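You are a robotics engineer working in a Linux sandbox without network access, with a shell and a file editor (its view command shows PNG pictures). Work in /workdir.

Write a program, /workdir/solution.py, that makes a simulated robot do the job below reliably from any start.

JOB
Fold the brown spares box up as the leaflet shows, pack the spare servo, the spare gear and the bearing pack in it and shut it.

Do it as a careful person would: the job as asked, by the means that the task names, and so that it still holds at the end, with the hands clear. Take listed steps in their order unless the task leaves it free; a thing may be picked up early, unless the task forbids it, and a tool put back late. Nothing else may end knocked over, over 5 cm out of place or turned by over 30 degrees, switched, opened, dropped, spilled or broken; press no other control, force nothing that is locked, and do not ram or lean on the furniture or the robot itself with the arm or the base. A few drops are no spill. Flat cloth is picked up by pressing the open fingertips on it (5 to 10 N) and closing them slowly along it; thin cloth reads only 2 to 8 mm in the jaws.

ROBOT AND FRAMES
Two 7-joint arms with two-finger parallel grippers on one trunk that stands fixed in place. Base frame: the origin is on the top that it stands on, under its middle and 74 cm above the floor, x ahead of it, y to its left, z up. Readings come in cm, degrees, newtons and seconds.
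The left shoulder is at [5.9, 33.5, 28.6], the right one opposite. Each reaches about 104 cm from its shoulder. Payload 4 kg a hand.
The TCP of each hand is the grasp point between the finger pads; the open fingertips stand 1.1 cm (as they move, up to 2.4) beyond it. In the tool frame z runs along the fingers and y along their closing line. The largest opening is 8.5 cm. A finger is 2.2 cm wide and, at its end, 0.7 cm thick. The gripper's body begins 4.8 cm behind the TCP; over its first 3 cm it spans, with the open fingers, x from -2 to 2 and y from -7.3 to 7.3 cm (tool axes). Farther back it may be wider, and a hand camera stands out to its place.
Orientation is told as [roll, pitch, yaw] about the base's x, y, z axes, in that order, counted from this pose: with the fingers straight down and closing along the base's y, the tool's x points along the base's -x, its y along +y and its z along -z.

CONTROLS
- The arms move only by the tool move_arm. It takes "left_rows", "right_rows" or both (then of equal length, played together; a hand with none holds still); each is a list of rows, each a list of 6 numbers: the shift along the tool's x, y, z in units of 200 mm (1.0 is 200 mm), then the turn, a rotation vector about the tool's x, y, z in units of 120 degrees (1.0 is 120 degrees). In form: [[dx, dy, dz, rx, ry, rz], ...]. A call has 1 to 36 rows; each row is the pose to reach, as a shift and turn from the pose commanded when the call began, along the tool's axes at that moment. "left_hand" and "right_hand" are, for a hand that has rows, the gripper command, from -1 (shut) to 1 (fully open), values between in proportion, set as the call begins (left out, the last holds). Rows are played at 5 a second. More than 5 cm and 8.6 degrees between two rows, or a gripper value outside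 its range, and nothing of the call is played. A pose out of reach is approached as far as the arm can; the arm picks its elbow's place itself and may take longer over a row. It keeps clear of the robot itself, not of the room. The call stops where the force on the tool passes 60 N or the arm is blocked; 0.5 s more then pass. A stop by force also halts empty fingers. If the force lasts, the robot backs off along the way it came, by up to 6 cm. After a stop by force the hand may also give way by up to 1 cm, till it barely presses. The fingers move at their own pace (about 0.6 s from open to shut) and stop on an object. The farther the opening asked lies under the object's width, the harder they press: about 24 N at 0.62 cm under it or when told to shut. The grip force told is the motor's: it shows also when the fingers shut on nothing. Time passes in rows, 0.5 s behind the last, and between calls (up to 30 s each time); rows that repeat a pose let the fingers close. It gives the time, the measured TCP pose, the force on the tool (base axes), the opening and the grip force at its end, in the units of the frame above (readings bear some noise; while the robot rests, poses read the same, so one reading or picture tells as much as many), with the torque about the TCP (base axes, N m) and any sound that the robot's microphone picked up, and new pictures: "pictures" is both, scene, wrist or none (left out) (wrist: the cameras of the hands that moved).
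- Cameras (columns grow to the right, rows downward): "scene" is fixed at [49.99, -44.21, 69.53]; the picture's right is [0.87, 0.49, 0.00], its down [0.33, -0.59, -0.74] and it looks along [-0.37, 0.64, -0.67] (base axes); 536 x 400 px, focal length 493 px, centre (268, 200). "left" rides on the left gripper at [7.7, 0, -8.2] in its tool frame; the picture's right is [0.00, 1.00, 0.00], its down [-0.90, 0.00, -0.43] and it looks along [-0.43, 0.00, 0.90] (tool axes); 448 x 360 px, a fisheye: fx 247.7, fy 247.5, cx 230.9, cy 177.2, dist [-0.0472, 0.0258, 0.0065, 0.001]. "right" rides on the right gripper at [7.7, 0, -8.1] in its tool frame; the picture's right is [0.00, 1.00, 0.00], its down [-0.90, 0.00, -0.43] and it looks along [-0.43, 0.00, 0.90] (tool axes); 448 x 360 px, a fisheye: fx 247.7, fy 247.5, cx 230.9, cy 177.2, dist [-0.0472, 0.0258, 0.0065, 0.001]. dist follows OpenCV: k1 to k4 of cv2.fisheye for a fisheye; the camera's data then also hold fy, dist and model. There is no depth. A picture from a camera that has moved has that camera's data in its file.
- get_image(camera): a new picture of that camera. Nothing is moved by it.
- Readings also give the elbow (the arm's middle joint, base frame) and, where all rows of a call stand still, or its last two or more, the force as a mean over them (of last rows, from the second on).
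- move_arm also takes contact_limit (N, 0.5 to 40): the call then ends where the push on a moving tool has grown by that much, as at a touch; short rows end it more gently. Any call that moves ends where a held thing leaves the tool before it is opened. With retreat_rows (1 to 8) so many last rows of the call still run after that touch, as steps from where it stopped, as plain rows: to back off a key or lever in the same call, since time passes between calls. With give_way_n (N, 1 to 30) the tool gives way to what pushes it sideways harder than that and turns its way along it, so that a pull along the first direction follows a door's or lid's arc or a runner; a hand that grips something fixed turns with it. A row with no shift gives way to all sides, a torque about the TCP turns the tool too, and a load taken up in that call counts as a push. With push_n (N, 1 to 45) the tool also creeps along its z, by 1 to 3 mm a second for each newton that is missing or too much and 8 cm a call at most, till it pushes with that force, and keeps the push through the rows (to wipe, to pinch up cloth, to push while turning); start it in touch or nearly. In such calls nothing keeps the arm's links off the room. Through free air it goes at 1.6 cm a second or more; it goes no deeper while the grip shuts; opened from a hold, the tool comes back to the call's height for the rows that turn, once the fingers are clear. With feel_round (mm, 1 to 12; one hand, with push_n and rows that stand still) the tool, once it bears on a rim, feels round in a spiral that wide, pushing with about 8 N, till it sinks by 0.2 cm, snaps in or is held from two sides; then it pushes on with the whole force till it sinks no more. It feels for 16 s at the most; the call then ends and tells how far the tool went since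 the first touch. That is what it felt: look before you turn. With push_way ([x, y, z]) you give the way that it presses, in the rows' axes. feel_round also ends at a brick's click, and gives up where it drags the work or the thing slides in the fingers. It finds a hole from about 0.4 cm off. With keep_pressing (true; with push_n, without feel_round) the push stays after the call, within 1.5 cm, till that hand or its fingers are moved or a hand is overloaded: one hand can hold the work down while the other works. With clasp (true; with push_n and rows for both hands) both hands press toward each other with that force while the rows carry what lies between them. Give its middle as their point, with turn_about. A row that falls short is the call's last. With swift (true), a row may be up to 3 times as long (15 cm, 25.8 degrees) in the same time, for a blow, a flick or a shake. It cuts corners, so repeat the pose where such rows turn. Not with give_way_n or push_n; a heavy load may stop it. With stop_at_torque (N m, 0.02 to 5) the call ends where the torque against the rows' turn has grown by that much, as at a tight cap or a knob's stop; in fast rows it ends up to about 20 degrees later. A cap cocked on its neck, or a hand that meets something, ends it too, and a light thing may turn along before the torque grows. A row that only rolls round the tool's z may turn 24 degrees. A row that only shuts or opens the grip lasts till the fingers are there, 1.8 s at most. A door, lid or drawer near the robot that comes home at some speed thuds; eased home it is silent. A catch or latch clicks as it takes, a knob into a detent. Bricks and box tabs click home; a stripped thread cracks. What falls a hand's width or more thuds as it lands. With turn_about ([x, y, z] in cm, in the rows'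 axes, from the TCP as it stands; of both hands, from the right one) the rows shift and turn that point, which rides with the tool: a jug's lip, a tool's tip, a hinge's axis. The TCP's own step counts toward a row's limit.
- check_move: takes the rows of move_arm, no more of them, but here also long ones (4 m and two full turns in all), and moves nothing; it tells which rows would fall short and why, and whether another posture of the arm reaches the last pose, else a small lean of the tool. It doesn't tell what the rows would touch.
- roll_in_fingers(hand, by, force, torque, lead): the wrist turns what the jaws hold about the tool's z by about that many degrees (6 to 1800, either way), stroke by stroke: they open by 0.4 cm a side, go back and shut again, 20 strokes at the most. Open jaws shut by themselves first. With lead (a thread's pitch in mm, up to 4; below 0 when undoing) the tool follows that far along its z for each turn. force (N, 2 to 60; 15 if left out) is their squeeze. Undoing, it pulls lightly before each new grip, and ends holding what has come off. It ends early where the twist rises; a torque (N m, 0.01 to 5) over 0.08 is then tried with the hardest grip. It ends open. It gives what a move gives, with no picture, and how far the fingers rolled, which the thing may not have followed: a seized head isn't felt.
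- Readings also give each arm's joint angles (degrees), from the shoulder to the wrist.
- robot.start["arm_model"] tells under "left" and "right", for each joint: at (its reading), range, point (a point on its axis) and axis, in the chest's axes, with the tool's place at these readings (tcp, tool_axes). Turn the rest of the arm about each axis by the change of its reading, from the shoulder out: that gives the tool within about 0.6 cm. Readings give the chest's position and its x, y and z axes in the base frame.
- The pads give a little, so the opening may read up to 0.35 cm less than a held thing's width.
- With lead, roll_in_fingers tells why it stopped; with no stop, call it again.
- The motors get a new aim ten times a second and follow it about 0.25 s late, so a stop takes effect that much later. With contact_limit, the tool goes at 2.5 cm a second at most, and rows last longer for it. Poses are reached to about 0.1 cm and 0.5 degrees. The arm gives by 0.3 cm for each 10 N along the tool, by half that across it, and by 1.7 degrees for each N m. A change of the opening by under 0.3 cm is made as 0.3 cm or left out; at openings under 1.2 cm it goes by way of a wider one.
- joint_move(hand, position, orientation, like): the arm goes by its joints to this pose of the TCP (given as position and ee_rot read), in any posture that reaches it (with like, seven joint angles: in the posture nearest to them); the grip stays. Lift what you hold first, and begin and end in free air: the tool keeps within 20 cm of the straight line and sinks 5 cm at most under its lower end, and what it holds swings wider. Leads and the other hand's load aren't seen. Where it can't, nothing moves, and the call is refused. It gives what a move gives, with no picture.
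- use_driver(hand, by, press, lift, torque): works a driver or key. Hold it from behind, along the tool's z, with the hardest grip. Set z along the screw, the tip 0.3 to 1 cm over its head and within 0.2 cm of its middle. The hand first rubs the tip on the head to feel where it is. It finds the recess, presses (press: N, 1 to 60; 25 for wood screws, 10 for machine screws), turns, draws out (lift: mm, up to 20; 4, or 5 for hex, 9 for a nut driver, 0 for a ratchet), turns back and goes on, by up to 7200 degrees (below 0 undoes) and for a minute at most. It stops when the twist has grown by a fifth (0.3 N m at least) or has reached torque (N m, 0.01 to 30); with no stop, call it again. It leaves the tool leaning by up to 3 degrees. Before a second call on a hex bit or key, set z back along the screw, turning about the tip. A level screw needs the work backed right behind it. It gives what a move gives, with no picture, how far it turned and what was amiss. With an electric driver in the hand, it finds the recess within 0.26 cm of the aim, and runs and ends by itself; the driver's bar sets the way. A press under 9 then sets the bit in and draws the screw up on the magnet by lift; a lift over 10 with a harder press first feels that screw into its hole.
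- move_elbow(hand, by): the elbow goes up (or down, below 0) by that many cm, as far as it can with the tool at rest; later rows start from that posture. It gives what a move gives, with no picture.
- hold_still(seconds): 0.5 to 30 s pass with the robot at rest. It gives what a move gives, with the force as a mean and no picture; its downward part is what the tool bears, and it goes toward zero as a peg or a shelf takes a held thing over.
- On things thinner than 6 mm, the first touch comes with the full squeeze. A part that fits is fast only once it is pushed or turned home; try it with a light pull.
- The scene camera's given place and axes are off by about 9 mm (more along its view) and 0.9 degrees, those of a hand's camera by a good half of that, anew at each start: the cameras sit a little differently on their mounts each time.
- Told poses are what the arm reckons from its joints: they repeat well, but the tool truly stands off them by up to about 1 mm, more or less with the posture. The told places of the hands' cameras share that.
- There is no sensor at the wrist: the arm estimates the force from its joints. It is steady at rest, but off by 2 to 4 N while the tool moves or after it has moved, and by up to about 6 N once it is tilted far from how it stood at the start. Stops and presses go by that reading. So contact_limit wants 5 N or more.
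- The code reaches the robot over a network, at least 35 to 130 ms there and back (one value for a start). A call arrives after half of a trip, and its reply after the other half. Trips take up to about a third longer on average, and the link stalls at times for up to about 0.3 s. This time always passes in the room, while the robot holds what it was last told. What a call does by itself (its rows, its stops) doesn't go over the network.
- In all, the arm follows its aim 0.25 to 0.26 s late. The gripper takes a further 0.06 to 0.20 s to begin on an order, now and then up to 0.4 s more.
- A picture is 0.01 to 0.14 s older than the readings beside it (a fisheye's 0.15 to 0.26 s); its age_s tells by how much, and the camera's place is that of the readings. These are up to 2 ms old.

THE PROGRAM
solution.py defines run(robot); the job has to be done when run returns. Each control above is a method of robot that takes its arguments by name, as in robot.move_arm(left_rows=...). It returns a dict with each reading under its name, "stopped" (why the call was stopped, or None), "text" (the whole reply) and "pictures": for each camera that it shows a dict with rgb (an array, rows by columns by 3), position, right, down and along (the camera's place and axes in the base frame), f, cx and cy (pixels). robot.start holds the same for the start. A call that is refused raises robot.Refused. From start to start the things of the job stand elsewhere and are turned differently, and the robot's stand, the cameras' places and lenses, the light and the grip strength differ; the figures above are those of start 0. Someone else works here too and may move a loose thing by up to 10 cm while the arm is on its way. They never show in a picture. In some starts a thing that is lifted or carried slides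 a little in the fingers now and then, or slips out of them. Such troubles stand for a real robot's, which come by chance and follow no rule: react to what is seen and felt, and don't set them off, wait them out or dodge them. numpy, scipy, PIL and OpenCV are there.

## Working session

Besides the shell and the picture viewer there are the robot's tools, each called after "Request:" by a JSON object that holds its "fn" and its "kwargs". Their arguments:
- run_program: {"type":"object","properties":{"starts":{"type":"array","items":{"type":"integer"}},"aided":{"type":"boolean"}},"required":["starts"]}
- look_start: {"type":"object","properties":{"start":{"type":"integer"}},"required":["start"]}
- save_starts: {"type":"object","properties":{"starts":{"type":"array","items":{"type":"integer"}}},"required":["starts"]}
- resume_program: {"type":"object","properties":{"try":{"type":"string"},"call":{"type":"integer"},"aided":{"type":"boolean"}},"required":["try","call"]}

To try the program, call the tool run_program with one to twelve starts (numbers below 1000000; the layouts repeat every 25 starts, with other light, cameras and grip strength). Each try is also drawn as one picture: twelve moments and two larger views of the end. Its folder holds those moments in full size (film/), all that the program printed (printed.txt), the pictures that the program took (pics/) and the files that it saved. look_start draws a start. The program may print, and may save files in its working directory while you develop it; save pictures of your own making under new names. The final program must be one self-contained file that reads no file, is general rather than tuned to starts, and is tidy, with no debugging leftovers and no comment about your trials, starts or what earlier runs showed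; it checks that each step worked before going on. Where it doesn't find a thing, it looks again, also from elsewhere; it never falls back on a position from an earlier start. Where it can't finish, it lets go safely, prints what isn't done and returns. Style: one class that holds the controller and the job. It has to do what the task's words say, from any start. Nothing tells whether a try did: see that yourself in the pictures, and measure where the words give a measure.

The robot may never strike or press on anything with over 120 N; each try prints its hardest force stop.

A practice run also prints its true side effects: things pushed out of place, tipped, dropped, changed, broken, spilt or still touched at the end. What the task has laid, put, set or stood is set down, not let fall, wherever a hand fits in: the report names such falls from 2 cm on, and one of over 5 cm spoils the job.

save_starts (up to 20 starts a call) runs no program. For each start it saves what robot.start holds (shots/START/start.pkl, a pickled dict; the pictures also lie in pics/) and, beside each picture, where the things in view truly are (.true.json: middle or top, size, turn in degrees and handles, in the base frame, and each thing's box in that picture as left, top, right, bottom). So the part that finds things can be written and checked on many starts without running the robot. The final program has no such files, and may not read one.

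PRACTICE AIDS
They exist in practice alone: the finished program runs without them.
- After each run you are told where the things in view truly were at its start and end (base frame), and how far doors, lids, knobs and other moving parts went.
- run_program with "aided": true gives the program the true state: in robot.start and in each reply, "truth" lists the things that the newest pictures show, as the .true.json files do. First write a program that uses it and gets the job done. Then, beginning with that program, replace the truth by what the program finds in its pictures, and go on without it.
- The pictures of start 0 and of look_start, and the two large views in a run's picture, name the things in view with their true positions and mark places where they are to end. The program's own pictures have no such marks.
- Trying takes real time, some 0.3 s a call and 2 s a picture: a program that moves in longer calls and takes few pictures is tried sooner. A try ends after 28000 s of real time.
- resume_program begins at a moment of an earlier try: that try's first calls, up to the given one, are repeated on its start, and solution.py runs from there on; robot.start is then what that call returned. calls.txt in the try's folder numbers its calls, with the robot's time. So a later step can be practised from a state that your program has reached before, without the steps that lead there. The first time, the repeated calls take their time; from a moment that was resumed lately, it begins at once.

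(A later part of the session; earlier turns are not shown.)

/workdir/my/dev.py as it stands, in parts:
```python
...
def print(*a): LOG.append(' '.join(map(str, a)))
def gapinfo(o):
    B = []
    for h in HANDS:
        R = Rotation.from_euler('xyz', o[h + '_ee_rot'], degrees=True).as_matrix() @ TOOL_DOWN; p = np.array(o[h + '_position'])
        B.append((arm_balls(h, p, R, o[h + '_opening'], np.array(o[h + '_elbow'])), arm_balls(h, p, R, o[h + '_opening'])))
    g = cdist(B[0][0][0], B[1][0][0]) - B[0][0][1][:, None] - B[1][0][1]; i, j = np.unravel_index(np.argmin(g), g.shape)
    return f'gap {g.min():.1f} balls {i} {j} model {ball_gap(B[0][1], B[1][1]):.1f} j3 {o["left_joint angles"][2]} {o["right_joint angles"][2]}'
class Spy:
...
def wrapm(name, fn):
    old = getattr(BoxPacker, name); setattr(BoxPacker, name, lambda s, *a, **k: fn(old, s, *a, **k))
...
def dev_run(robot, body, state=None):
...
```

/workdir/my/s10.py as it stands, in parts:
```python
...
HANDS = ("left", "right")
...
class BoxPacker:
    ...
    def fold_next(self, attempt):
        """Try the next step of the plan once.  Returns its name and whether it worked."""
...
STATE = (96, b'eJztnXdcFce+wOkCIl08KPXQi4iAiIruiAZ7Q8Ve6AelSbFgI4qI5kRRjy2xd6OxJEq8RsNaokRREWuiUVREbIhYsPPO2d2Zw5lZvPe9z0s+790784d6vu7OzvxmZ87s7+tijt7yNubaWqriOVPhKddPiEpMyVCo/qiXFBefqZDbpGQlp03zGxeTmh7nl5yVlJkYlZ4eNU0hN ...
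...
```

```bash
cd /workdir; cat src/e_see.py; cat my/dev.py my/jv.py my/mk.sh my/lg.sh my/x5.py
```

```text
    # ----------------------------------------------------------------------------------- seeing
    def robot_balls(self):
        return [np.concatenate(part) for part in zip(post_balls(), *map(self.standing_balls, HANDS))]

    def shoot(self, cameras=CAMERAS):
        """Pictures with the arms at rest, each with where the robot's parts were."""
        self.wait(0.5)
        return [(camera, self.robot.get_image(camera=camera)["pictures"][camera], self.robot_balls()) for camera in cameras]

    def views_of(self, shots):
        return [make_view(camera, picture, self.gains[camera], self.mounts[camera], balls) for camera, picture, balls in shots]

    def peek(self, hand, spot, height, earlier):
        """Take a hand's camera over a spot, turned unlike the earlier times, which it adds to."""
        stroke = view_stroke(height)
        pose = np.array([spot[0], spot[1], 0.0])
        places, turns = self.placed(pose, stroke, slice(None))
        cost = self.reach_costs(hand, pose, stroke)[0] + shortfall(self.loose_gap(hand_balls(places[:, 0], turns[:, 0])), 4.0, 2.0)
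        for turn in earlier:
            cost += 6.0 * np.maximum(turns[:, 0, :, 0] @ turn[:, 0], 0.0)
        best = np.argmin(cost)
        if cost[best] == np.inf:
            return []
        self.go(hand, places[best, 0], turns[best, 0])
        earlier.append(turns[best, 0])
        return self.shoot([hand])

    def lookouts(self, spot):
        """Pictures from one high place after another, those near a spot first."""
        spots = GROUND[::22, ::22].reshape(-1, 3)
        spots = spots[inside(self.table, spots) > 0]
        for place in spots[np.argsort(np.linalg.norm(spots[:, :2] - spot[:2], axis=-1))]:
            for hand in sorted(HANDS, key=lambda hand: abs(np.linalg.norm(place - SHOULDER[hand]) - 50.0)):
                shots = self.peek(hand, place, 30.0, [])
                if shots:
                    yield shots
                    break

    def survey(self):
        """Find the table, the leaflet, the blank and the items from high up."""
        shots = [(camera, picture, self.robot_balls()) for camera, picture in self.robot.start["pictures"].items()]
        perches = {}
        for hand in HANDS:
            offset = (self.position[hand] - SHOULDER[hand]) * [1, 1, 0]
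            perches[hand] = SHOULDER[hand] * [1, 1, 0] + np.clip(np.linalg.norm(offset), 32.0, 40.0) * unit(offset) + 44.0 * Z
            self.follow(hand, [self.position[hand] + 6.0 * Z, perches[hand]])
        shots += self.shoot(HANDS)
        for twist in (0.0, 50.0, -50.0):
            for hand, perch in perches.items():
                self.settle_posture(hand, perch, tool_turn(azimuth_of(perch - SHOULDER[hand]) + twist))
            shots += self.shoot()
            self.gains = {camera: colour_gains([picture for name, picture, _ in shots if name == camera]) for camera in CAMERAS}
            views = self.views_of(shots)
            self.table = find_table(views)
            if self.table is not None:
                break
        else:
            raise Unfinished("the table was not seen")
        walls = find_walls(views, self.table)
        self.room = room_distances(find_leaflet(views, self.table, walls), walls)
        self.pose = locate_box(views, self.table, {}).pose
        more = self.lookouts(self.pose)
        while not self.calibrate(views):
            shots = next(more, None)
            if shots is None:
                raise Unfinished("the blank was not found")
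            views += self.views_of(shots)
            self.pose = locate_box(views, self.table, {}).pose
        self.see_items(views)
        for name in ITEMS:
            if name not in self.items:
                self.seek_item(name)

    def calibrate(self, views):
        """Fit the flat blank together with the errors of the cameras' mounts.  Returns whether that worked."""
        fit = fit_box(views, self.pose, {}, {}, tune=True)
        if is_sound(fit):
            self.pose = fit.pose
            self.mounts.update({view.camera: view.mount for view in views})
        for view in views:
            view.mount = self.mounts[view.camera]
        return is_sound(fit)

    def study_blank(self):
        """Look at the flat blank closely from several sides, to know both hand cameras well."""
        shots = []
        for hand in HANDS:
            earlier = []
            for spot, height in (((0, -8, 0), 16.0), ((0, 14, 0), 18.0), ((0, 2, 0), 22.0)):
                shots += self.peek(hand, to_world(self.pose, spot), height, earlier)
        shots += self.shoot(["scene"])
        self.calibrate(self.views_of(shots))

    def see_items(self, views):
        """Note the items that the views show.  Returns their names."""
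        seen = []
        for name in ITEMS:
            found, old = list(sightings(views, name, self.table)), self.items.get(name)
            near = [(pose, doubt) for pose, doubt in found if old is not None and np.linalg.norm(pose[:2] - old[:2]) < 12.0]
            if found:
                pose, doubt = min(near or found, key=lambda sighting: sighting[1])
                if old is None or doubt < 0.25 or np.linalg.norm(pose[:2] - old[:2]) > 1.0 + 3.0 * doubt:
                    yaw = 0.0 if old is None else old[2]
                    pose[2] = 0.0 if name == "spare gear" else yaw + wrap(2 * (pose[2] - yaw)) / 2
                    self.items[name] = pose
                seen.append(name)
        return seen

    def seek_item(self, name):
        """Look for an item from other places."""
        for shots in self.lookouts(self.items.get(name, np.zeros(3))):
            if name in self.see_items(self.views_of(shots)):
                return
        raise Unfinished(f"the {name} was not found")

    def look(self, step=None):
        """Bring the box's pose up to date and, after a step, the creases that it was to change."""
        guesses = [{**self.angles, **change[step]} for change in (OUTCOME, SETBACK) if step in change] + [self.angles]
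        names = list(ENOUGH.get(step, ()))
        views, more = self.views_of(self.shoot()), self.lookouts(self.pose)
        for _ in range(5):
            for searching in (False, True):
                fit = read_box(views, guesses, names, self.pose, self.table if searching else None)
                if is_sound(fit):
                    self.pose, self.angles = fit.pose, fit.angles
                    self.see_items(views)
                    return
            views = views[-3:] + self.views_of(next(more, []))
        raise Unfinished("the box was lost from sight")


# ---- dev only
import pickle, time, base64, zlib, traceback
np.set_printoptions(suppress=True, linewidth=200, precision=1)
USE_TRUTH = False
REC = []; LOG = []; _print = print
def print(*a): LOG.append(' '.join(map(str, a)))
def gapinfo(o):
    B = []
    for h in HANDS:
        R = Rotation.from_euler('xyz', o[h + '_ee_rot'], degrees=True).as_matrix() @ TOOL_DOWN; p = np.array(o[h + '_position'])
        B.append((arm_balls(h, p, R, o[h + '_opening'], np.array(o[h + '_elbow'])), arm_balls(h, p, R, o[h + '_opening'])))
    g = cdist(B[0][0][0], B[1][0][0]) - B[0][0][1][:, None] - B[1][0][1]; i, j = np.unravel_index(np.argmin(g), g.shape)
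    return f'gap {g.min():.1f} balls {i} {j} model {ball_gap(B[0][1], B[1][1]):.1f} j3 {o["left_joint angles"][2]} {o["right_joint angles"][2]}'
class Spy:
    def __init__(s, robot):
        s._r = robot; s.start = robot.start; s.Refused = robot.Refused; s.n = 0; s.T = {}; s.fresh = set(); s.note(robot.start)
    def note(s, o):
        for t in o.get('truth', []): s.T[t['name']] = t; s.fresh.add(t['name'])
    def __getattr__(s, k):
        f = getattr(s._r, k)
        def g(**a):
            s.n += 1; o = f(**a); s.note(o); t = o.get('text', '')
            for l in t.split('\n'):
                if 'heard' in l: print('   ', s.n, l[:100])
                if 'out of reach' in l: print('   ', s.n, 'SHORT', l[:200])
            st = o.get('stopped')
            if 'other arm' in t and k != 'check_move': print('    NOTE', gapinfo(o))
            if st and 'as was asked' not in st: print('   ', s.n, 'STOP', st[:150])
            return o
        return g
    def box(s):
        t = s.T.get('brown spares box')
        if t is None: return None, {}
        return np.array([*t['centre'][:2], t['yaw']]), {n[17:]: t['now'] for n, t in s.T.items() if 'now' in t and n in s.fresh and n.startswith('brown')}
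def short(n): return ''.join(x[0] for x in n.split()) if ' ' in n else n
def wrapm(name, fn):
    old = getattr(BoxPacker, name); setattr(BoxPacker, name, lambda s, *a, **k: fn(old, s, *a, **k))
def _shoot(old, s, *a, **k):
    s.robot.fresh = set(); out = old(s, *a, **k); s.shots = out
    if len(out) == 3: s.first = out
    return out
wrapm('shoot', _shoot)
def _look(old, s, step=None):
    prior = (s.pose.copy(), dict(s.angles)); names = ENOUGH.get(step, ()); n0 = s.robot.n
    try: old(s, step)
    finally:
        p, A = s.robot.box()
        REC.append(dict(shots=[(c, {**q, 'rgb': cv2.imencode('.jpg', q['rgb'], [1, 97])[1]}, b) for c, q, b in s.first], prior=prior, step=step, truth=(p, A), gains=s.gains, mounts=dict(s.mounts), table=s.table,
                        items={n: s.robot.T.get(n) for n in ITEMS}, n=s.robot.n))
    if s.robot.n > n0 + 4: print('  NOTE look took', s.robot.n - n0, 'calls')
    if p is not None:
        d = wrap(s.pose - p)
        if step or np.abs(d) @ [1, 1, .2] > 0.5:
            print('  look', s.robot.n, p, 'err', d.round(2).tolist(), s.robot.T['brown spares box']['tilt'] or '', {short(k): (round(float(s.angles.get(k, 0))), round(v)) for k, v in A.items() if k in names or abs(v - s.angles.get(k, 0)) > 9})
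    elif step: print('  look', s.robot.n, s.pose, {short(k): round(float(s.angles.get(k, 0))) for k in names})
wrapm('look', _look)
def _cal(old, s, views):
    ok = old(s, views); p, _ = s.robot.box()
    if not ok or p is not None and np.abs(wrap(s.pose - p)) @ [1, 1, .2] > 0.6: print('  calibrate', ok, s.pose, p)
    return ok
wrapm('calibrate', _cal)
def _plan(old, s):
    t = time.time(); old(s); o = ''; last = None
    for p in s.plan:
        if last is None or (p.pose != last).any(): o += f' | {p.pose.round()}'
        last = p.pose; o += f" {short(p.name)}:{p.cost:.0f}"
    print('plan', s.pose.round(), f'{time.time() - t:.0f}s', o)
wrapm('make_plan', _plan)
def _tow(old, s, goal):
    a = s.pose; old(s, goal); print('  tow', s.robot.n, a.round(), '->', s.pose, 'goal', goal.pose.round())
wrapm('tow', _tow)
def _carry(old, s, name, *a):
    p = s.items[name]; r = old(s, name, *a); t = s.robot.T.get(name)
    print('  carry', s.robot.n, name, p.round(), '->', s.items[name], r, t and (t['centre'], t['tilt'])); return r
wrapm('carry', _carry)
KEYS = ('gains', 'mounts', 'table', 'pose', 'angles', 'items', 'packed', 'done', 'plan')
STATES = {}
def keep(s):
    STATES[s.robot.n + getattr(s, 'n0', 0)] = pickle.dumps(({k: getattr(s, k) for k in KEYS}, ROOM, s.position, s.turn))
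def _fold(old, s, attempt):
    keep(s); print(f'== {s.robot.n + getattr(s, "n0", 0)} {s.plan[0].name} t={s.reading["t"]:.0f}'); r = old(s, attempt)
    if not r[1]: print('  FAILED', r[0])
    return r
def _engage(old, s):
    hand, i, k = old(s); st = s.steps[s.plan[0].name]; f = lambda v: ' '.join(f'{x:.1f}' for x in v)
    print('  by', hand, 'x', f(st.work.turns[i, 0][:, 0]), 'z', f(st.work.turns[i, 0][:, 2]), 'hold', f(st.hold.places[k, -1]), 'z', f(st.hold.turns[k, 0][:, 2])); return hand, i, k
wrapm('engage', _engage)
wrapm('fold_next', _fold)
def _pack(old, s, name):
    keep(s); print(f'== {s.robot.n + getattr(s, "n0", 0)} pack {name}'); return old(s, name)
wrapm('pack', _pack)
def _over(old, s, hand, seconds):
    old(s, hand, seconds)
    if VERBOSE: print('  top', hand, s.force(hand), 'j3', s.posture(hand)[1])
wrapm('overbend', _over)
VERBOSE = False
ROOM = None; _rd = room_distances
def room_distances(*a):
    global ROOM
    ROOM = a; return _rd(*a)
def dev_run(robot, body, state=None):
    global ROOM
    b = BoxPacker(Spy(robot)); t0 = time.time()
    if state:
        b.n0, blob = state; d, ROOM, b.position, b.turn = pickle.loads(zlib.decompress(base64.b64decode(blob))); b.__dict__.update(d); b.room = _rd(*ROOM)
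    try: body(b); print('FINISHED'); _print('FINISHED')
    except Exception as e:
        print('UNFINISHED', repr(e), b.robot.n, [f'{f.name}:{f.lineno}' for f in traceback.extract_tb(e.__traceback__) if f.name[0] not in '<_'][2:]); _print(LOG[-1][:300])
    finally:
        print(f't={b.reading["t"]:.0f} calls={b.robot.n} real={time.time() - t0:.0f}')
        open('log.txt', 'w').write('\n'.join(LOG) + '\n'); pickle.dump(REC, open('rec.pkl', 'wb')); pickle.dump(STATES, open('states.pkl', 'wb'))
def rd(s, h, tag='', cams=()):
    u = spin(Z, s.pose[2]); p, R = s.measured(h); s.robot.fresh = set()
    for c in cams: s.robot.get_image(camera=c)
    q, A = s.robot.box(); o = ''
    if cams:
        o = f"box {to_local(s.pose, [*q[:2], 0])[:2].round(1).tolist()} " + str({short(k): round(v) for k, v in A.items() if abs(v - s.seen.get(k, -9)) > 1.5 and (k in s.seen or abs(v) > 2)}).replace("'", '')
        s.seen.update({k: v for k, v in A.items() if abs(v - s.seen.get(k, -9)) > 1.5})
    print(tag, 'tip', to_local(s.pose, p + TIP * R[:, 2]).round(2).tolist(), 'lag', ((s.position[h] - p) @ u).round(2).tolist(), 'F', s.force(h) @ u, o)
BoxPacker.seen = {}
def _feel(old, s, hand, place, outward, force):
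    r = old(s, hand, place, outward, force); p = s.measured(hand)[0]
    e = float((p - place) @ outward + EDGE_GAP)
    print('  edge', r, round(e, 2), 'lag', round(float((p - s.position[hand]) @ outward), 2), 'z', round(float((p - place)[2]), 2), 'F', round(float(s.force(hand) @ outward), 1), round(float(s.force(hand)[2]), 1), 'NOTE' if abs(e) > 0.7 or not r else ''); return r
wrapm('feel_edge', _feel)
def _hold(old, s, hand, place, way, force):
    r = old(s, hand, place, way, force); u = spin(Z, s.pose[2]); o = ''
    if HOLDLOG:
        s.robot.get_image(camera='scene'); q, _ = s.robot.box()
        if q is not None: o = f'box {to_local(s.pose, [*q[:2], 0])[:2].round(2).tolist()} {wrap(q[2] - s.pose[2]):.1f}'
    print('  hold', (r @ u)[:2].round(2).tolist(), s.force(hand) @ u, o); return r
wrapm('take_hold', _hold)
HOLDLOG = False
def _nudge(old, s, name):
    p = s.items[name]; r = old(s, name); t = s.robot.T.get(name)
    print('  NOTE nudge', s.robot.n, name, p.round(), '->', s.items[name], r, t and (t['centre'], t['tilt'])); return r
wrapm('nudge', _nudge)
def _seek(old, s, name):
    print('  NOTE seek', s.robot.n, name); old(s, name)
wrapm('seek_item', _seek)
def run(robot): dev_run(robot, BoxPacker.do_steps if STATE else BoxPacker.do_job, STATE)
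# usage: mk.sh script [run call]
cd /workdir; cat src/*.py my/dev.py > solution.py
python - "$2" "$3" >> solution.py <<'F'
import sys,pickle,glob,zlib,base64
if sys.argv[1]:
    S=pickle.load(open(glob.glob(f'runs/{sys.argv[1]}*/states.pkl')[0],'rb')); n=int(sys.argv[2])
    print('STATE =',(n,base64.b64encode(zlib.compress(S[n]))))
else: print('STATE = None')
F
cat my/$1.py >> solution.py; python -m py_compile solution.py
# usage: lg.sh RUNPREFIX : only the unusual lines of each log
for d in /workdir/runs/$1*; do echo "#### $(basename $d)"; python - $d/log.txt <<'G'
import sys,re
head='';by=''
for l in open(sys.argv[1]):
    l=l.rstrip()
    if l.startswith('=='): head=l; by=''; continue
    if l.startswith('  by'): by=l; continue
    bad=any(k in l for k in ('STOP','SHORT','FAILED','FINISHED','calibrate','heard','t=','NOTE')) or l.startswith('plan')
    if l.startswith('  look'):
        m=re.search(r'err \[(.*?)\]',l)
        if m:
            e=[abs(float(x)) for x in m.group(1).split(',')]; bad=e[0]+e[1]>0.8 or e[2]>1.6 or any(abs(int(a)-int(b))>8 for a,b in re.findall(r'\((-?\d+), (-?\d+)\)',l)) or not l.rstrip().endswith('}')
    if bad:
        if head: print(head+by); head=''
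        print(l[:230].replace('; the commanded pose is now the measured one','').replace('hand out of reach, approached as far as the arm can','').replace("'",''))
G
done
def body(b): print(b.fold_next(0))
def run(robot): dev_run(robot, body, STATE)
```

```bash
cd /workdir; sh my/lg.sh 081_start6; sh my/lg.sh 081_start10; cat runs/082_start10/log.txt runs/083_start6/log.txt | cut -c1-250; sh my/lg.sh 081_start7
```

```text
#### 081_start6
plan [  9. -17. 168.] 45s  | [  9. -17. 168.] ls:10 | [ 36.  31. 108.] rs:7 rfe:2 lfe:3 lbe:6 | [ 24.  22. 303.] rbe:7 iw:3 fw:3 wt:6 lf:3 llw:6 rlw:7 bw:3 | [ 27.  22. 303.] lid:6
== 98 left side t=187  by left x -1.0 0.0 0.0 z 0.0 0.0 -1.0 hold 4.4 -3.0 2.9 z -0.6 0.0 -0.8
    121 SHORT left : row 23 (row 23: the arm would meet the other arm; short by 0.6 cm and 0.0 degrees)
    123 SHORT left : row 1 (row 1: the arm would meet the other arm; short by 1.4 cm and 0.0 degrees)
  FAILED left side
== 131 left side t=248
plan [  9. -18. 168.] 12s  | [33. 33. 93.] rs:5 ls:3 lfe:3 rfe:3 lbe:6 | [ 24.  21. 303.] rbe:7 iw:4 fw:3 wt:6 lf:3 llw:6 rlw:7 bw:3 | [ 27.  21. 303.] lid:6
    146 SHORT right : row 1 (row 1: the arm would meet the other arm; short by 3.2 cm and 0.0 degrees)
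    151 SHORT right : row 1 (row 1: the arm would meet the other arm; short by 2.2 cm and 3.0 degrees)
UNFINISHED Unfinished(the right arm was stopped on its way (out of reach)) 151 [do_steps:1932, fold_next:1889, engage:1757, reach_station:1751, tow:1597, make_room:1266, park:1261, travel:1249]
t=299 calls=151 real=223
#### 081_start10
plan [  6. -14. 182.] 62s  | [ 12.  -6. 182.] ls:5 | [ 33.  19. 137.] rs:8 lbe:1 lfe:2 rbe:4 rfe:3 iw:2 fw:6 wt:5 llw:6 rlw:6 | [ 39.  22. 137.] lf:4 bw:2 | [ 33.  22. 137.] lid:6
== 96 left side t=193  by right x -1.0 0.0 0.0 z 0.0 0.0 -1.0 hold 3.6 3.6 3.0 z -0.2 -0.2 -0.9
    112 STOP stopped in row 4 (left hand): the arm was blocked (arm near the other arm)
    113 STOP stopped in row 3 (left hand): the arm was blocked (arm near the other arm)
  edge False 1.09 lag 0.0 z 0.17 F -0.7 1.2 NOTE
    114 STOP stopped in row 2 (left hand): the arm was blocked (arm near the other arm)
    116 STOP stopped in row 3 (left hand): the arm was blocked (arm near the other arm)
  FAILED left side
== 383 wall top t=700  by right x -0.0 -1.0 -0.0 z 0.4 -0.0 -0.9 hold 0.0 5.9 2.6 z -0.0 -0.6 -0.8
    427 heard: click, click
  look 436 [ 33.1  19.6 138. ] err [0.14, -0.01, -0.12]  {wt: (90, 80), fw: (90, 90)}
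== 436 left lid wing t=798  by right x 1.0 -0.0 0.0 z 0.0 0.0 -1.0 hold 3.0 16.6 3.0 z 0.0 0.6 -0.8
  look 471 [ 33.1  19.6 138. ] err [0.06, -0.13, -0.43]  {wt: (90, 80), llw: (100, 96)}
== 471 right lid wing t=869  by right x 1.0 -0.0 0.0 z 0.0 0.0 -1.0 hold -4.5 19.6 2.6 z 0.0 0.6 -0.8
  look 504 [ 33.1  19.6 138. ] err [0.02, -0.01, -0.03]  {wt: (90, 80), rlw: (90, 96)}
== 504 lid flap t=930  by left x 0.0 1.0 0.0 z 0.0 0.0 -1.0 hold -0.6 15.9 2.8 z 0.2 0.2 -0.9
  look 560 [ 38.8  22.4 137. ] err [0.07, -0.21, 0.59]  {wt: (90, 80), lf: (49, 49)}
== 560 back wall t=1006  by right x -0.0 -1.0 0.0 z 0.0 0.0 -1.0 hold -2.0 -1.0 2.9 z -0.4 0.4 -0.8
  look 586 [ 38.9  22.3 137. ] err [-0.12, -0.06, 0.85]  {iw: (90, 99), wt: (90, 80), bw: (36, 38), lid: (7, 4)}
== 664 lid t=1204  by right x 0.0 1.0 -0.3 z -0.0 -0.3 -1.0 hold -0.0 -4.8 7.2 z 0.0 0.5 -0.9
  look 695 [ 33.   22.2 137. ] err [-0.05, 0.07, -0.02]  {iw: (90, 101), wt: (90, 78), bw: (86, 88), lid: (90, 94)}
FINISHED
t=1296 calls=699 real=822
== 96 left side t=193
  by right x -1.0 0.0 0.0 z 0.0 0.0 -1.0 hold 3.6 3.6 3.0 z -0.2 -0.2 -0.9
  hold [0.0, 0.0] [  1.5 -11.3  37.6] 
    NOTE gap 3.9 balls 30 29 model 5.3 j3 -26.0 11.0
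    17 STOP stopped in row 2 (left hand): the arm was blocked (arm near the other arm); the commanded pose is now the measured one
  edge False 1.3 lag 0.0 z 0.04 F -1.5 0.9 NOTE
  look 30 [  12.4   -5.9 -177. ] err [0.07, -0.07, -0.17]  {'ls': (84, 83)}
('left side', True)
FINISHED
t=263 calls=30 real=40
== 98 left side t=187
  by left x -1.0 0.0 0.0 z 0.0 0.0 -1.0 hold 4.4 -3.0 2.9 z -0.6 0.0 -0.8
  hold [0.02, 0.0] [ 2.7  2.2 38.3] 
  edge True -0.07 lag 1.06 z 0.01 F 14.8 0.6 
    24 SHORT left hand out of reach, approached as far as the arm can: row 21 (row 21: the arm would meet the other arm; short by 0.4 cm and 0.0 degrees)
    NOTE gap 3.8 balls 25 34 model 7.9 j3 -24.8 -37.9
    26 SHORT left hand out of reach, approached as far as the arm can: row 1 (row 1: the arm would meet the other arm; short by 2.0 cm and 0.0 degrees)
    NOTE gap 3.8 balls 25 34 model 7.8 j3 -24.8 -37.9
  look 34 [  8.8 -17.6 168. ] err [0.09, 0.04, -0.12]  {'ls': (68, 65)}
  FAILED left side
('left side', False)
FINISHED
t=251 calls=34 real=37
#### 081_start7
plan [14. 17. -6.] 59s  | [23. 10. -6.] rs:3 ls:4 rfe:1 rbe:6 | [  23.    2. -186.] lfe:1 lbe:1 iw:5 | [ 20.  -4. 129.] fw:6 wt:2 | [  20.    5. -171.] llw:3 lf:6 rlw:4 bw:6 | [  23.   17. -171.] lid:8
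== 193 right back ear t=362  by right x 0.0 1.0 0.0 z 0.0 0.0 -1.0 hold -4.6 2.4 2.9 z 0.2 0.2 -0.9
    212 SHORT right : row 1 (row 1: the arm would meet the other arm; short by 0.7 cm and 0.0 degrees)
== 379 wall top t=672  by right x -0.0 -1.0 -0.0 z 0.2 -0.0 -1.0 hold 0.0 5.9 3.0 z -0.0 -0.6 -0.8
    407 heard: click, click
== 639 lid t=1110  by right x 0.0 1.0 -0.3 z -0.0 -0.3 -1.0 hold -1.1 -4.8 6.9 z 0.5 0.4 -0.8
FINISHED
t=1196 calls=674 real=742
```

```bash
cd /workdir; cat > my/x7.py <<'E'
_ga = Spy.__getattr__
def ga(s, k):
    g = _ga(s, k)
    def h(**a):
        o = g(**a)
        if k in ('move_arm', 'move_elbow', 'joint_move'):
            print(s.n, k, [x[:5] for x in a if 'rows' in x], np.array(o['left_joint angles']).round().tolist(), np.array(o['right_joint angles']).round().tolist(), gapinfo(o)[:28])
            if k == 'move_elbow': print(o['text'][:200])
        return o
    return h
Spy.__getattr__ = ga
def _eng(old, s):
    r = old(s)
    for hand in HANDS:
        s.reading = s.robot.move_elbow(hand=hand, by=15.0)
    return r
wrapm('engage', _eng)
def body(b): print(b.fold_next(0))
def run(robot): dev_run(robot, body, STATE)
E
sh my/mk.sh x7 081_start6 98
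```

```text
(no output)
```

Request:
{"fn": "resume_program", "kwargs": {"try": "081_start6", "call": 98, "aided": true}}

```text
start 6: the program ran to its end; ended at 260 s after 38 calls; force stops 0; side effects: none; picture: runs/084_start6/film.png
truly, at the start (base frame, cm): brown spares box middle [8.8, -17.6, 0.2], turned 168.0 degrees; spare servo middle [24.5, 16.8, 1.0], turned 75.0 degrees; brown spares box inside top [8.8, -17.8, 0.3], turned 168.0 degrees; spare gear middle [7.3, 9.0, 1.0], turned -72.0 degrees; bearing pack middle [21.6, -44.3, 1.1], turned -123.0 degrees; box leaflet middle [43.7, -11.5, 13.3], turned -75.0 degrees; brown spares box left front ear middle [22.8, -10.2, 0.2], turned to -0.0 degrees (shut 90.0, open 0.0); brown spares box left side middle [20.6, -20.2, 0.2], turned to 0.0 degrees (shut 90.0, open 0.0); brown spares box inner wall middle [12.1, -2.5, 0.2], turned to 0.0 degrees (shut 90.0, open 0.0); brown spares box wall top middle [11.6, -5.1, 0.2], turned to -0.0 degrees (shut 90.0, open 0.0); brown spares box front wall middle [11.0, -7.8, 0.2], turned to -0.0 degrees (shut 90.0, open 0.0); brown spares box left back ear middle [18.5, -30.0, 0.2], turned to 0.0 degrees (shut 90.0, open 0.0)
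truly, at the end (base frame, cm): brown spares box middle [8.8, -17.7, 0.2], turned 168.0 degrees; spare servo middle [38.2, -42.0, 1.0], turned 0.0 degrees; brown spares box inside top [8.8, -17.8, 0.3], turned 168.0 degrees; spare gear middle [30.0, -50.0, 1.0], turned 165.0 degrees; bearing pack middle [21.9, -58.0, 1.1], turned -120.0 degrees; brown spares box left side middle [18.5, -19.8, 2.6], turned to 84.4 degrees (shut 90.0, open 0.0); brown spares box right side middle [-3.0, -15.1, 0.2], turned to 0.1 degrees (shut 90.0, open 0.0); brown spares box front wall middle [11.0, -7.8, 0.2], turned to 0.0 degrees (shut 90.0, open 0.0); brown spares box right front ear middle [-0.8, -5.1, 0.2], turned to 0.0 degrees (shut 90.0, open 0.0); brown spares box wall top middle [11.6, -5.1, 0.2], turned to -0.0 degrees (shut 90.0, open 0.0); brown spares box left front ear middle [20.7, -9.8, 2.5], turned to -1.0 degrees (shut 90.0, open 0.0); brown spares box left back ear middle [16.4, -29.6, 2.5], turned to -1.0 degrees (shut 90.0, open 0.0); brown spares box inner wall middle [12.1, -2.5, 0.2], turned to -0.0 degrees (shut 90.0, open 0.0); brown spares box back wall middle [6.7, -27.5, 0.2], turned to 0.0 degrees (shut 90.0, open 0.0); brown spares box right back ear middle [-5.1, -24.9, 0.2], turned to 0.1 degrees (shut 90.0, open 0.0); box leaflet middle [43.7, -11.5, 13.3], turned -75.0 degrees
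truly, parts that move: brown spares box left front ear turns from 90 (shut) to 0 (open) degrees: -0 at the start, -14.6 to -0 on the way, -1 at the end; brown spares box left side turns from 90 (shut) to 0 (open) degrees: 0 at the start, 0 to 141.6 on the way, 84.4 at the end; brown spares box inner wall turns from 90 (shut) to 0 (open) degrees: 0 at the start, 0 to 0 on the way, -0 at the end; brown spares box wall top turns from 90 (shut) to 0 (open) degrees: -0 at the start, -0 to -0 on the way, -0 at the end; brown spares box front wall turns from 90 (shut) to 0 (open) degrees: -0 at the start, -0 to -0 on the way, 0 at the end; brown spares box left back ear turns from 90 (shut) to 0 (open) degrees: 0 at the start, -14.6 to 0 on the way, -1 at the end; brown spares box back wall turns from 90 (shut) to 0 (open) degrees: -0 at the start, -0 to 0.1 on the way, 0 at the end; brown spares box right side turns from 90 (shut) to 0 (open) degrees: 0 at the start, 0 to 0.1 on the way, 0.1 at the end
FINISHED
```

```bash
cd /workdir; cut -c1-220 runs/084_start6/log.txt
```

```text
== 98 left side t=187
1 move_arm ['right'] [-15.0, 4.0, -15.0, 104.0, 1.0, 72.0, -1.0] [93.0, 42.0, -48.0, 134.0, 49.0, 66.0, -15.0] gap 27.8 balls 32 30 model 3
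2 move_arm ['right'] [-15.0, 4.0, -15.0, 104.0, 1.0, 72.0, -1.0] [94.0, 42.0, -48.0, 134.0, 49.0, 66.0, -16.0] gap 27.9 balls 32 30 model 3
3 move_arm ['left_'] [57.0, 51.0, -26.0, 75.0, 24.0, 59.0, -75.0] [94.0, 42.0, -48.0, 134.0, 49.0, 66.0, -16.0] gap 8.9 balls 25 34 model 14
4 move_arm ['left_'] [56.0, 51.0, -26.0, 75.0, 24.0, 59.0, -74.0] [94.0, 42.0, -48.0, 134.0, 49.0, 66.0, -16.0] gap 9.4 balls 25 34 model 14
  by left x -1.0 0.0 0.0 z 0.0 0.0 -1.0 hold 4.4 -3.0 2.9 z -0.6 0.0 -0.8
    9 SHORT left hand out of reach, approached as far as the arm can: row 1
9 move_elbow [] [68.0, 48.0, -5.0, 75.0, 4.0, 56.0, -61.0] [94.0, 42.0, -48.0, 134.0, 49.0, 66.0, -16.0] gap 4.8 balls 30 30 model 14
t: 207.9
left_position: [25.4, -21.12, 8.36]
left_ee_rot: [0.1, -0.1, 168.0]
left_wrist_force: [-0.6, -1.9, -0.9]
left_torque: [0.3, -0.07, -0.2]
left_opening: 0.0
left_finger_force: 15.8
left_joint a
    10 SHORT right hand out of reach, approached as far as the arm can: row 1
10 move_elbow [] [68.0, 48.0, -5.0, 76.0, 4.0, 56.0, -61.0] [125.0, 31.0, -4.0, 135.0, 32.0, 48.0, 9.0] gap 13.8 balls 25 34 model 1
t: 210.2
left_position: [25.41, -21.12, 8.34]
left_ee_rot: [0.1, -0.1, 168.0]
left_wrist_force: [-0.6, -1.9, -0.9]
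left_torque: [0.3, -0.07, -0.2]
left_opening: 0.0
left_finger_force: 15.4
left_joint 
11 move_arm ['left_'] [68.0, 48.0, -5.0, 75.0, 4.0, 56.0, -61.0] [125.0, 31.0, -4.0, 135.0, 33.0, 48.0, 9.0] gap 13.9 balls 25 34 model 1
12 move_arm ['right'] [68.0, 48.0, -5.0, 75.0, 4.0, 56.0, -61.0] [125.0, 31.0, -4.0, 135.0, 33.0, 48.0, 9.0] gap 13.9 balls 25 34 model 1
13 move_arm ['right'] [68.0, 48.0, -5.0, 75.0, 4.0, 56.0, -61.0] [128.0, 41.0, -0.0, 136.0, 38.0, 38.0, 2.0] gap 15.2 balls 25 34 model 1
14 move_arm ['right'] [68.0, 48.0, -5.0, 75.0, 4.0, 56.0, -61.0] [128.0, 42.0, 0.0, 136.0, 39.0, 36.0, 1.0] gap 15.4 balls 25 34 model 1
15 move_arm ['right'] [68.0, 48.0, -5.0, 75.0, 4.0, 56.0, -61.0] [129.0, 43.0, 0.0, 136.0, 39.0, 36.0, 1.0] gap 15.5 balls 25 34 model 1
  hold [0.01, 0.0] [ 4.4 -1.  37.5] 
16 move_arm ['left_'] [68.0, 53.0, -4.0, 77.0, 4.0, 50.0, -61.0] [129.0, 43.0, 0.0, 136.0, 39.0, 36.0, 1.0] gap 14.9 balls 14 14 model 1
17 move_arm ['left_'] [68.0, 53.0, -4.0, 78.0, 4.0, 49.0, -61.0] [129.0, 43.0, 0.0, 136.0, 39.0, 36.0, 1.0] gap 14.9 balls 14 14 model 1
18 move_arm ['left_'] [69.0, 53.0, -4.0, 79.0, 4.0, 48.0, -62.0] [129.0, 43.0, 0.0, 136.0, 39.0, 36.0, 1.0] gap 14.1 balls 14 14 model 1
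19 move_arm ['left_'] [69.0, 53.0, -4.0, 79.0, 4.0, 48.0, -62.0] [129.0, 43.0, 0.0, 136.0, 39.0, 36.0, 1.0] gap 13.7 balls 14 14 model 1
20 move_arm ['left_'] [69.0, 52.0, -4.0, 80.0, 4.0, 48.0, -62.0] [129.0, 43.0, 0.0, 136.0, 39.0, 36.0, 1.0] gap 13.4 balls 14 14 model 1
21 move_arm ['left_'] [69.0, 52.0, -4.0, 80.0, 4.0, 48.0, -63.0] [129.0, 43.0, 0.0, 136.0, 39.0, 36.0, 1.0] gap 13.4 balls 14 14 model 1
22 move_arm ['left_'] [70.0, 52.0, -4.0, 80.0, 4.0, 47.0, -63.0] [129.0, 43.0, 0.0, 136.0, 39.0, 36.0, 1.0] gap 13.3 balls 14 14 model 1
23 move_arm ['left_'] [70.0, 52.0, -4.0, 80.0, 4.0, 47.0, -63.0] [129.0, 43.0, 0.0, 136.0, 39.0, 36.0, 1.0] gap 13.3 balls 14 14 model 1
24 move_arm ['left_'] [70.0, 52.0, -3.0, 80.0, 4.0, 47.0, -63.0] [129.0, 43.0, 0.0, 136.0, 39.0, 36.0, 1.0] gap 13.3 balls 14 14 model 1
  edge True -0.1 lag 1.01 z 0.03 F 14.0 0.1 
25 move_arm ['left_'] [70.0, 51.0, -3.0, 81.0, 4.0, 48.0, -64.0] [129.0, 43.0, 0.0, 136.0, 39.0, 36.0, 1.0] gap 13.1 balls 14 14 model 1
26 move_arm ['left_'] [76.0, 46.0, -4.0, 87.0, 4.0, 46.0, -69.0] [129.0, 43.0, 0.0, 136.0, 39.0, 36.0, 1.0] gap 6.4 balls 14 14 model 6.
27 move_arm ['left_'] [76.0, 46.0, -3.0, 87.0, 4.0, 46.0, -69.0] [129.0, 43.0, 0.0, 136.0, 39.0, 36.0, 1.0] gap 6.2 balls 14 14 model 6.
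28 move_arm ['left_'] [77.0, 46.0, -3.0, 87.0, 4.0, 46.0, -70.0] [129.0, 43.0, 0.0, 136.0, 39.0, 36.0, 1.0] gap 6.1 balls 14 14 model 6.
30 move_arm ['left_'] [72.0, 48.0, -4.0, 82.0, 4.0, 50.0, -64.0] [129.0, 43.0, 0.0, 136.0, 39.0, 36.0, 1.0] gap 10.7 balls 14 14 model 1
31 move_arm ['left_'] [70.0, 48.0, -4.0, 80.0, 4.0, 52.0, -63.0] [129.0, 43.0, 0.0, 136.0, 39.0, 36.0, 1.0] gap 12.1 balls 14 14 model 1
32 move_arm ['left_'] [68.0, 47.0, -4.0, 74.0, 3.0, 59.0, -60.0] [129.0, 43.0, 0.0, 136.0, 39.0, 36.0, 1.0] gap 15.4 balls 25 34 model 1
33 move_arm ['right'] [68.0, 47.0, -4.0, 74.0, 3.0, 59.0, -60.0] [128.0, 41.0, -1.0, 136.0, 38.0, 37.0, 2.0] gap 15.1 balls 25 34 model 1
34 move_arm ['right'] [68.0, 47.0, -4.0, 74.0, 3.0, 59.0, -60.0] [124.0, 29.0, -5.0, 135.0, 32.0, 49.0, 10.0] gap 13.5 balls 25 34 model 1
  look 38 [  8.8 -17.7 168. ] err [0.08, 0.05, -0.21]  {'ls': (84, 84)}
('left side', True)
FINISHED
t=260 calls=38 real=43
```

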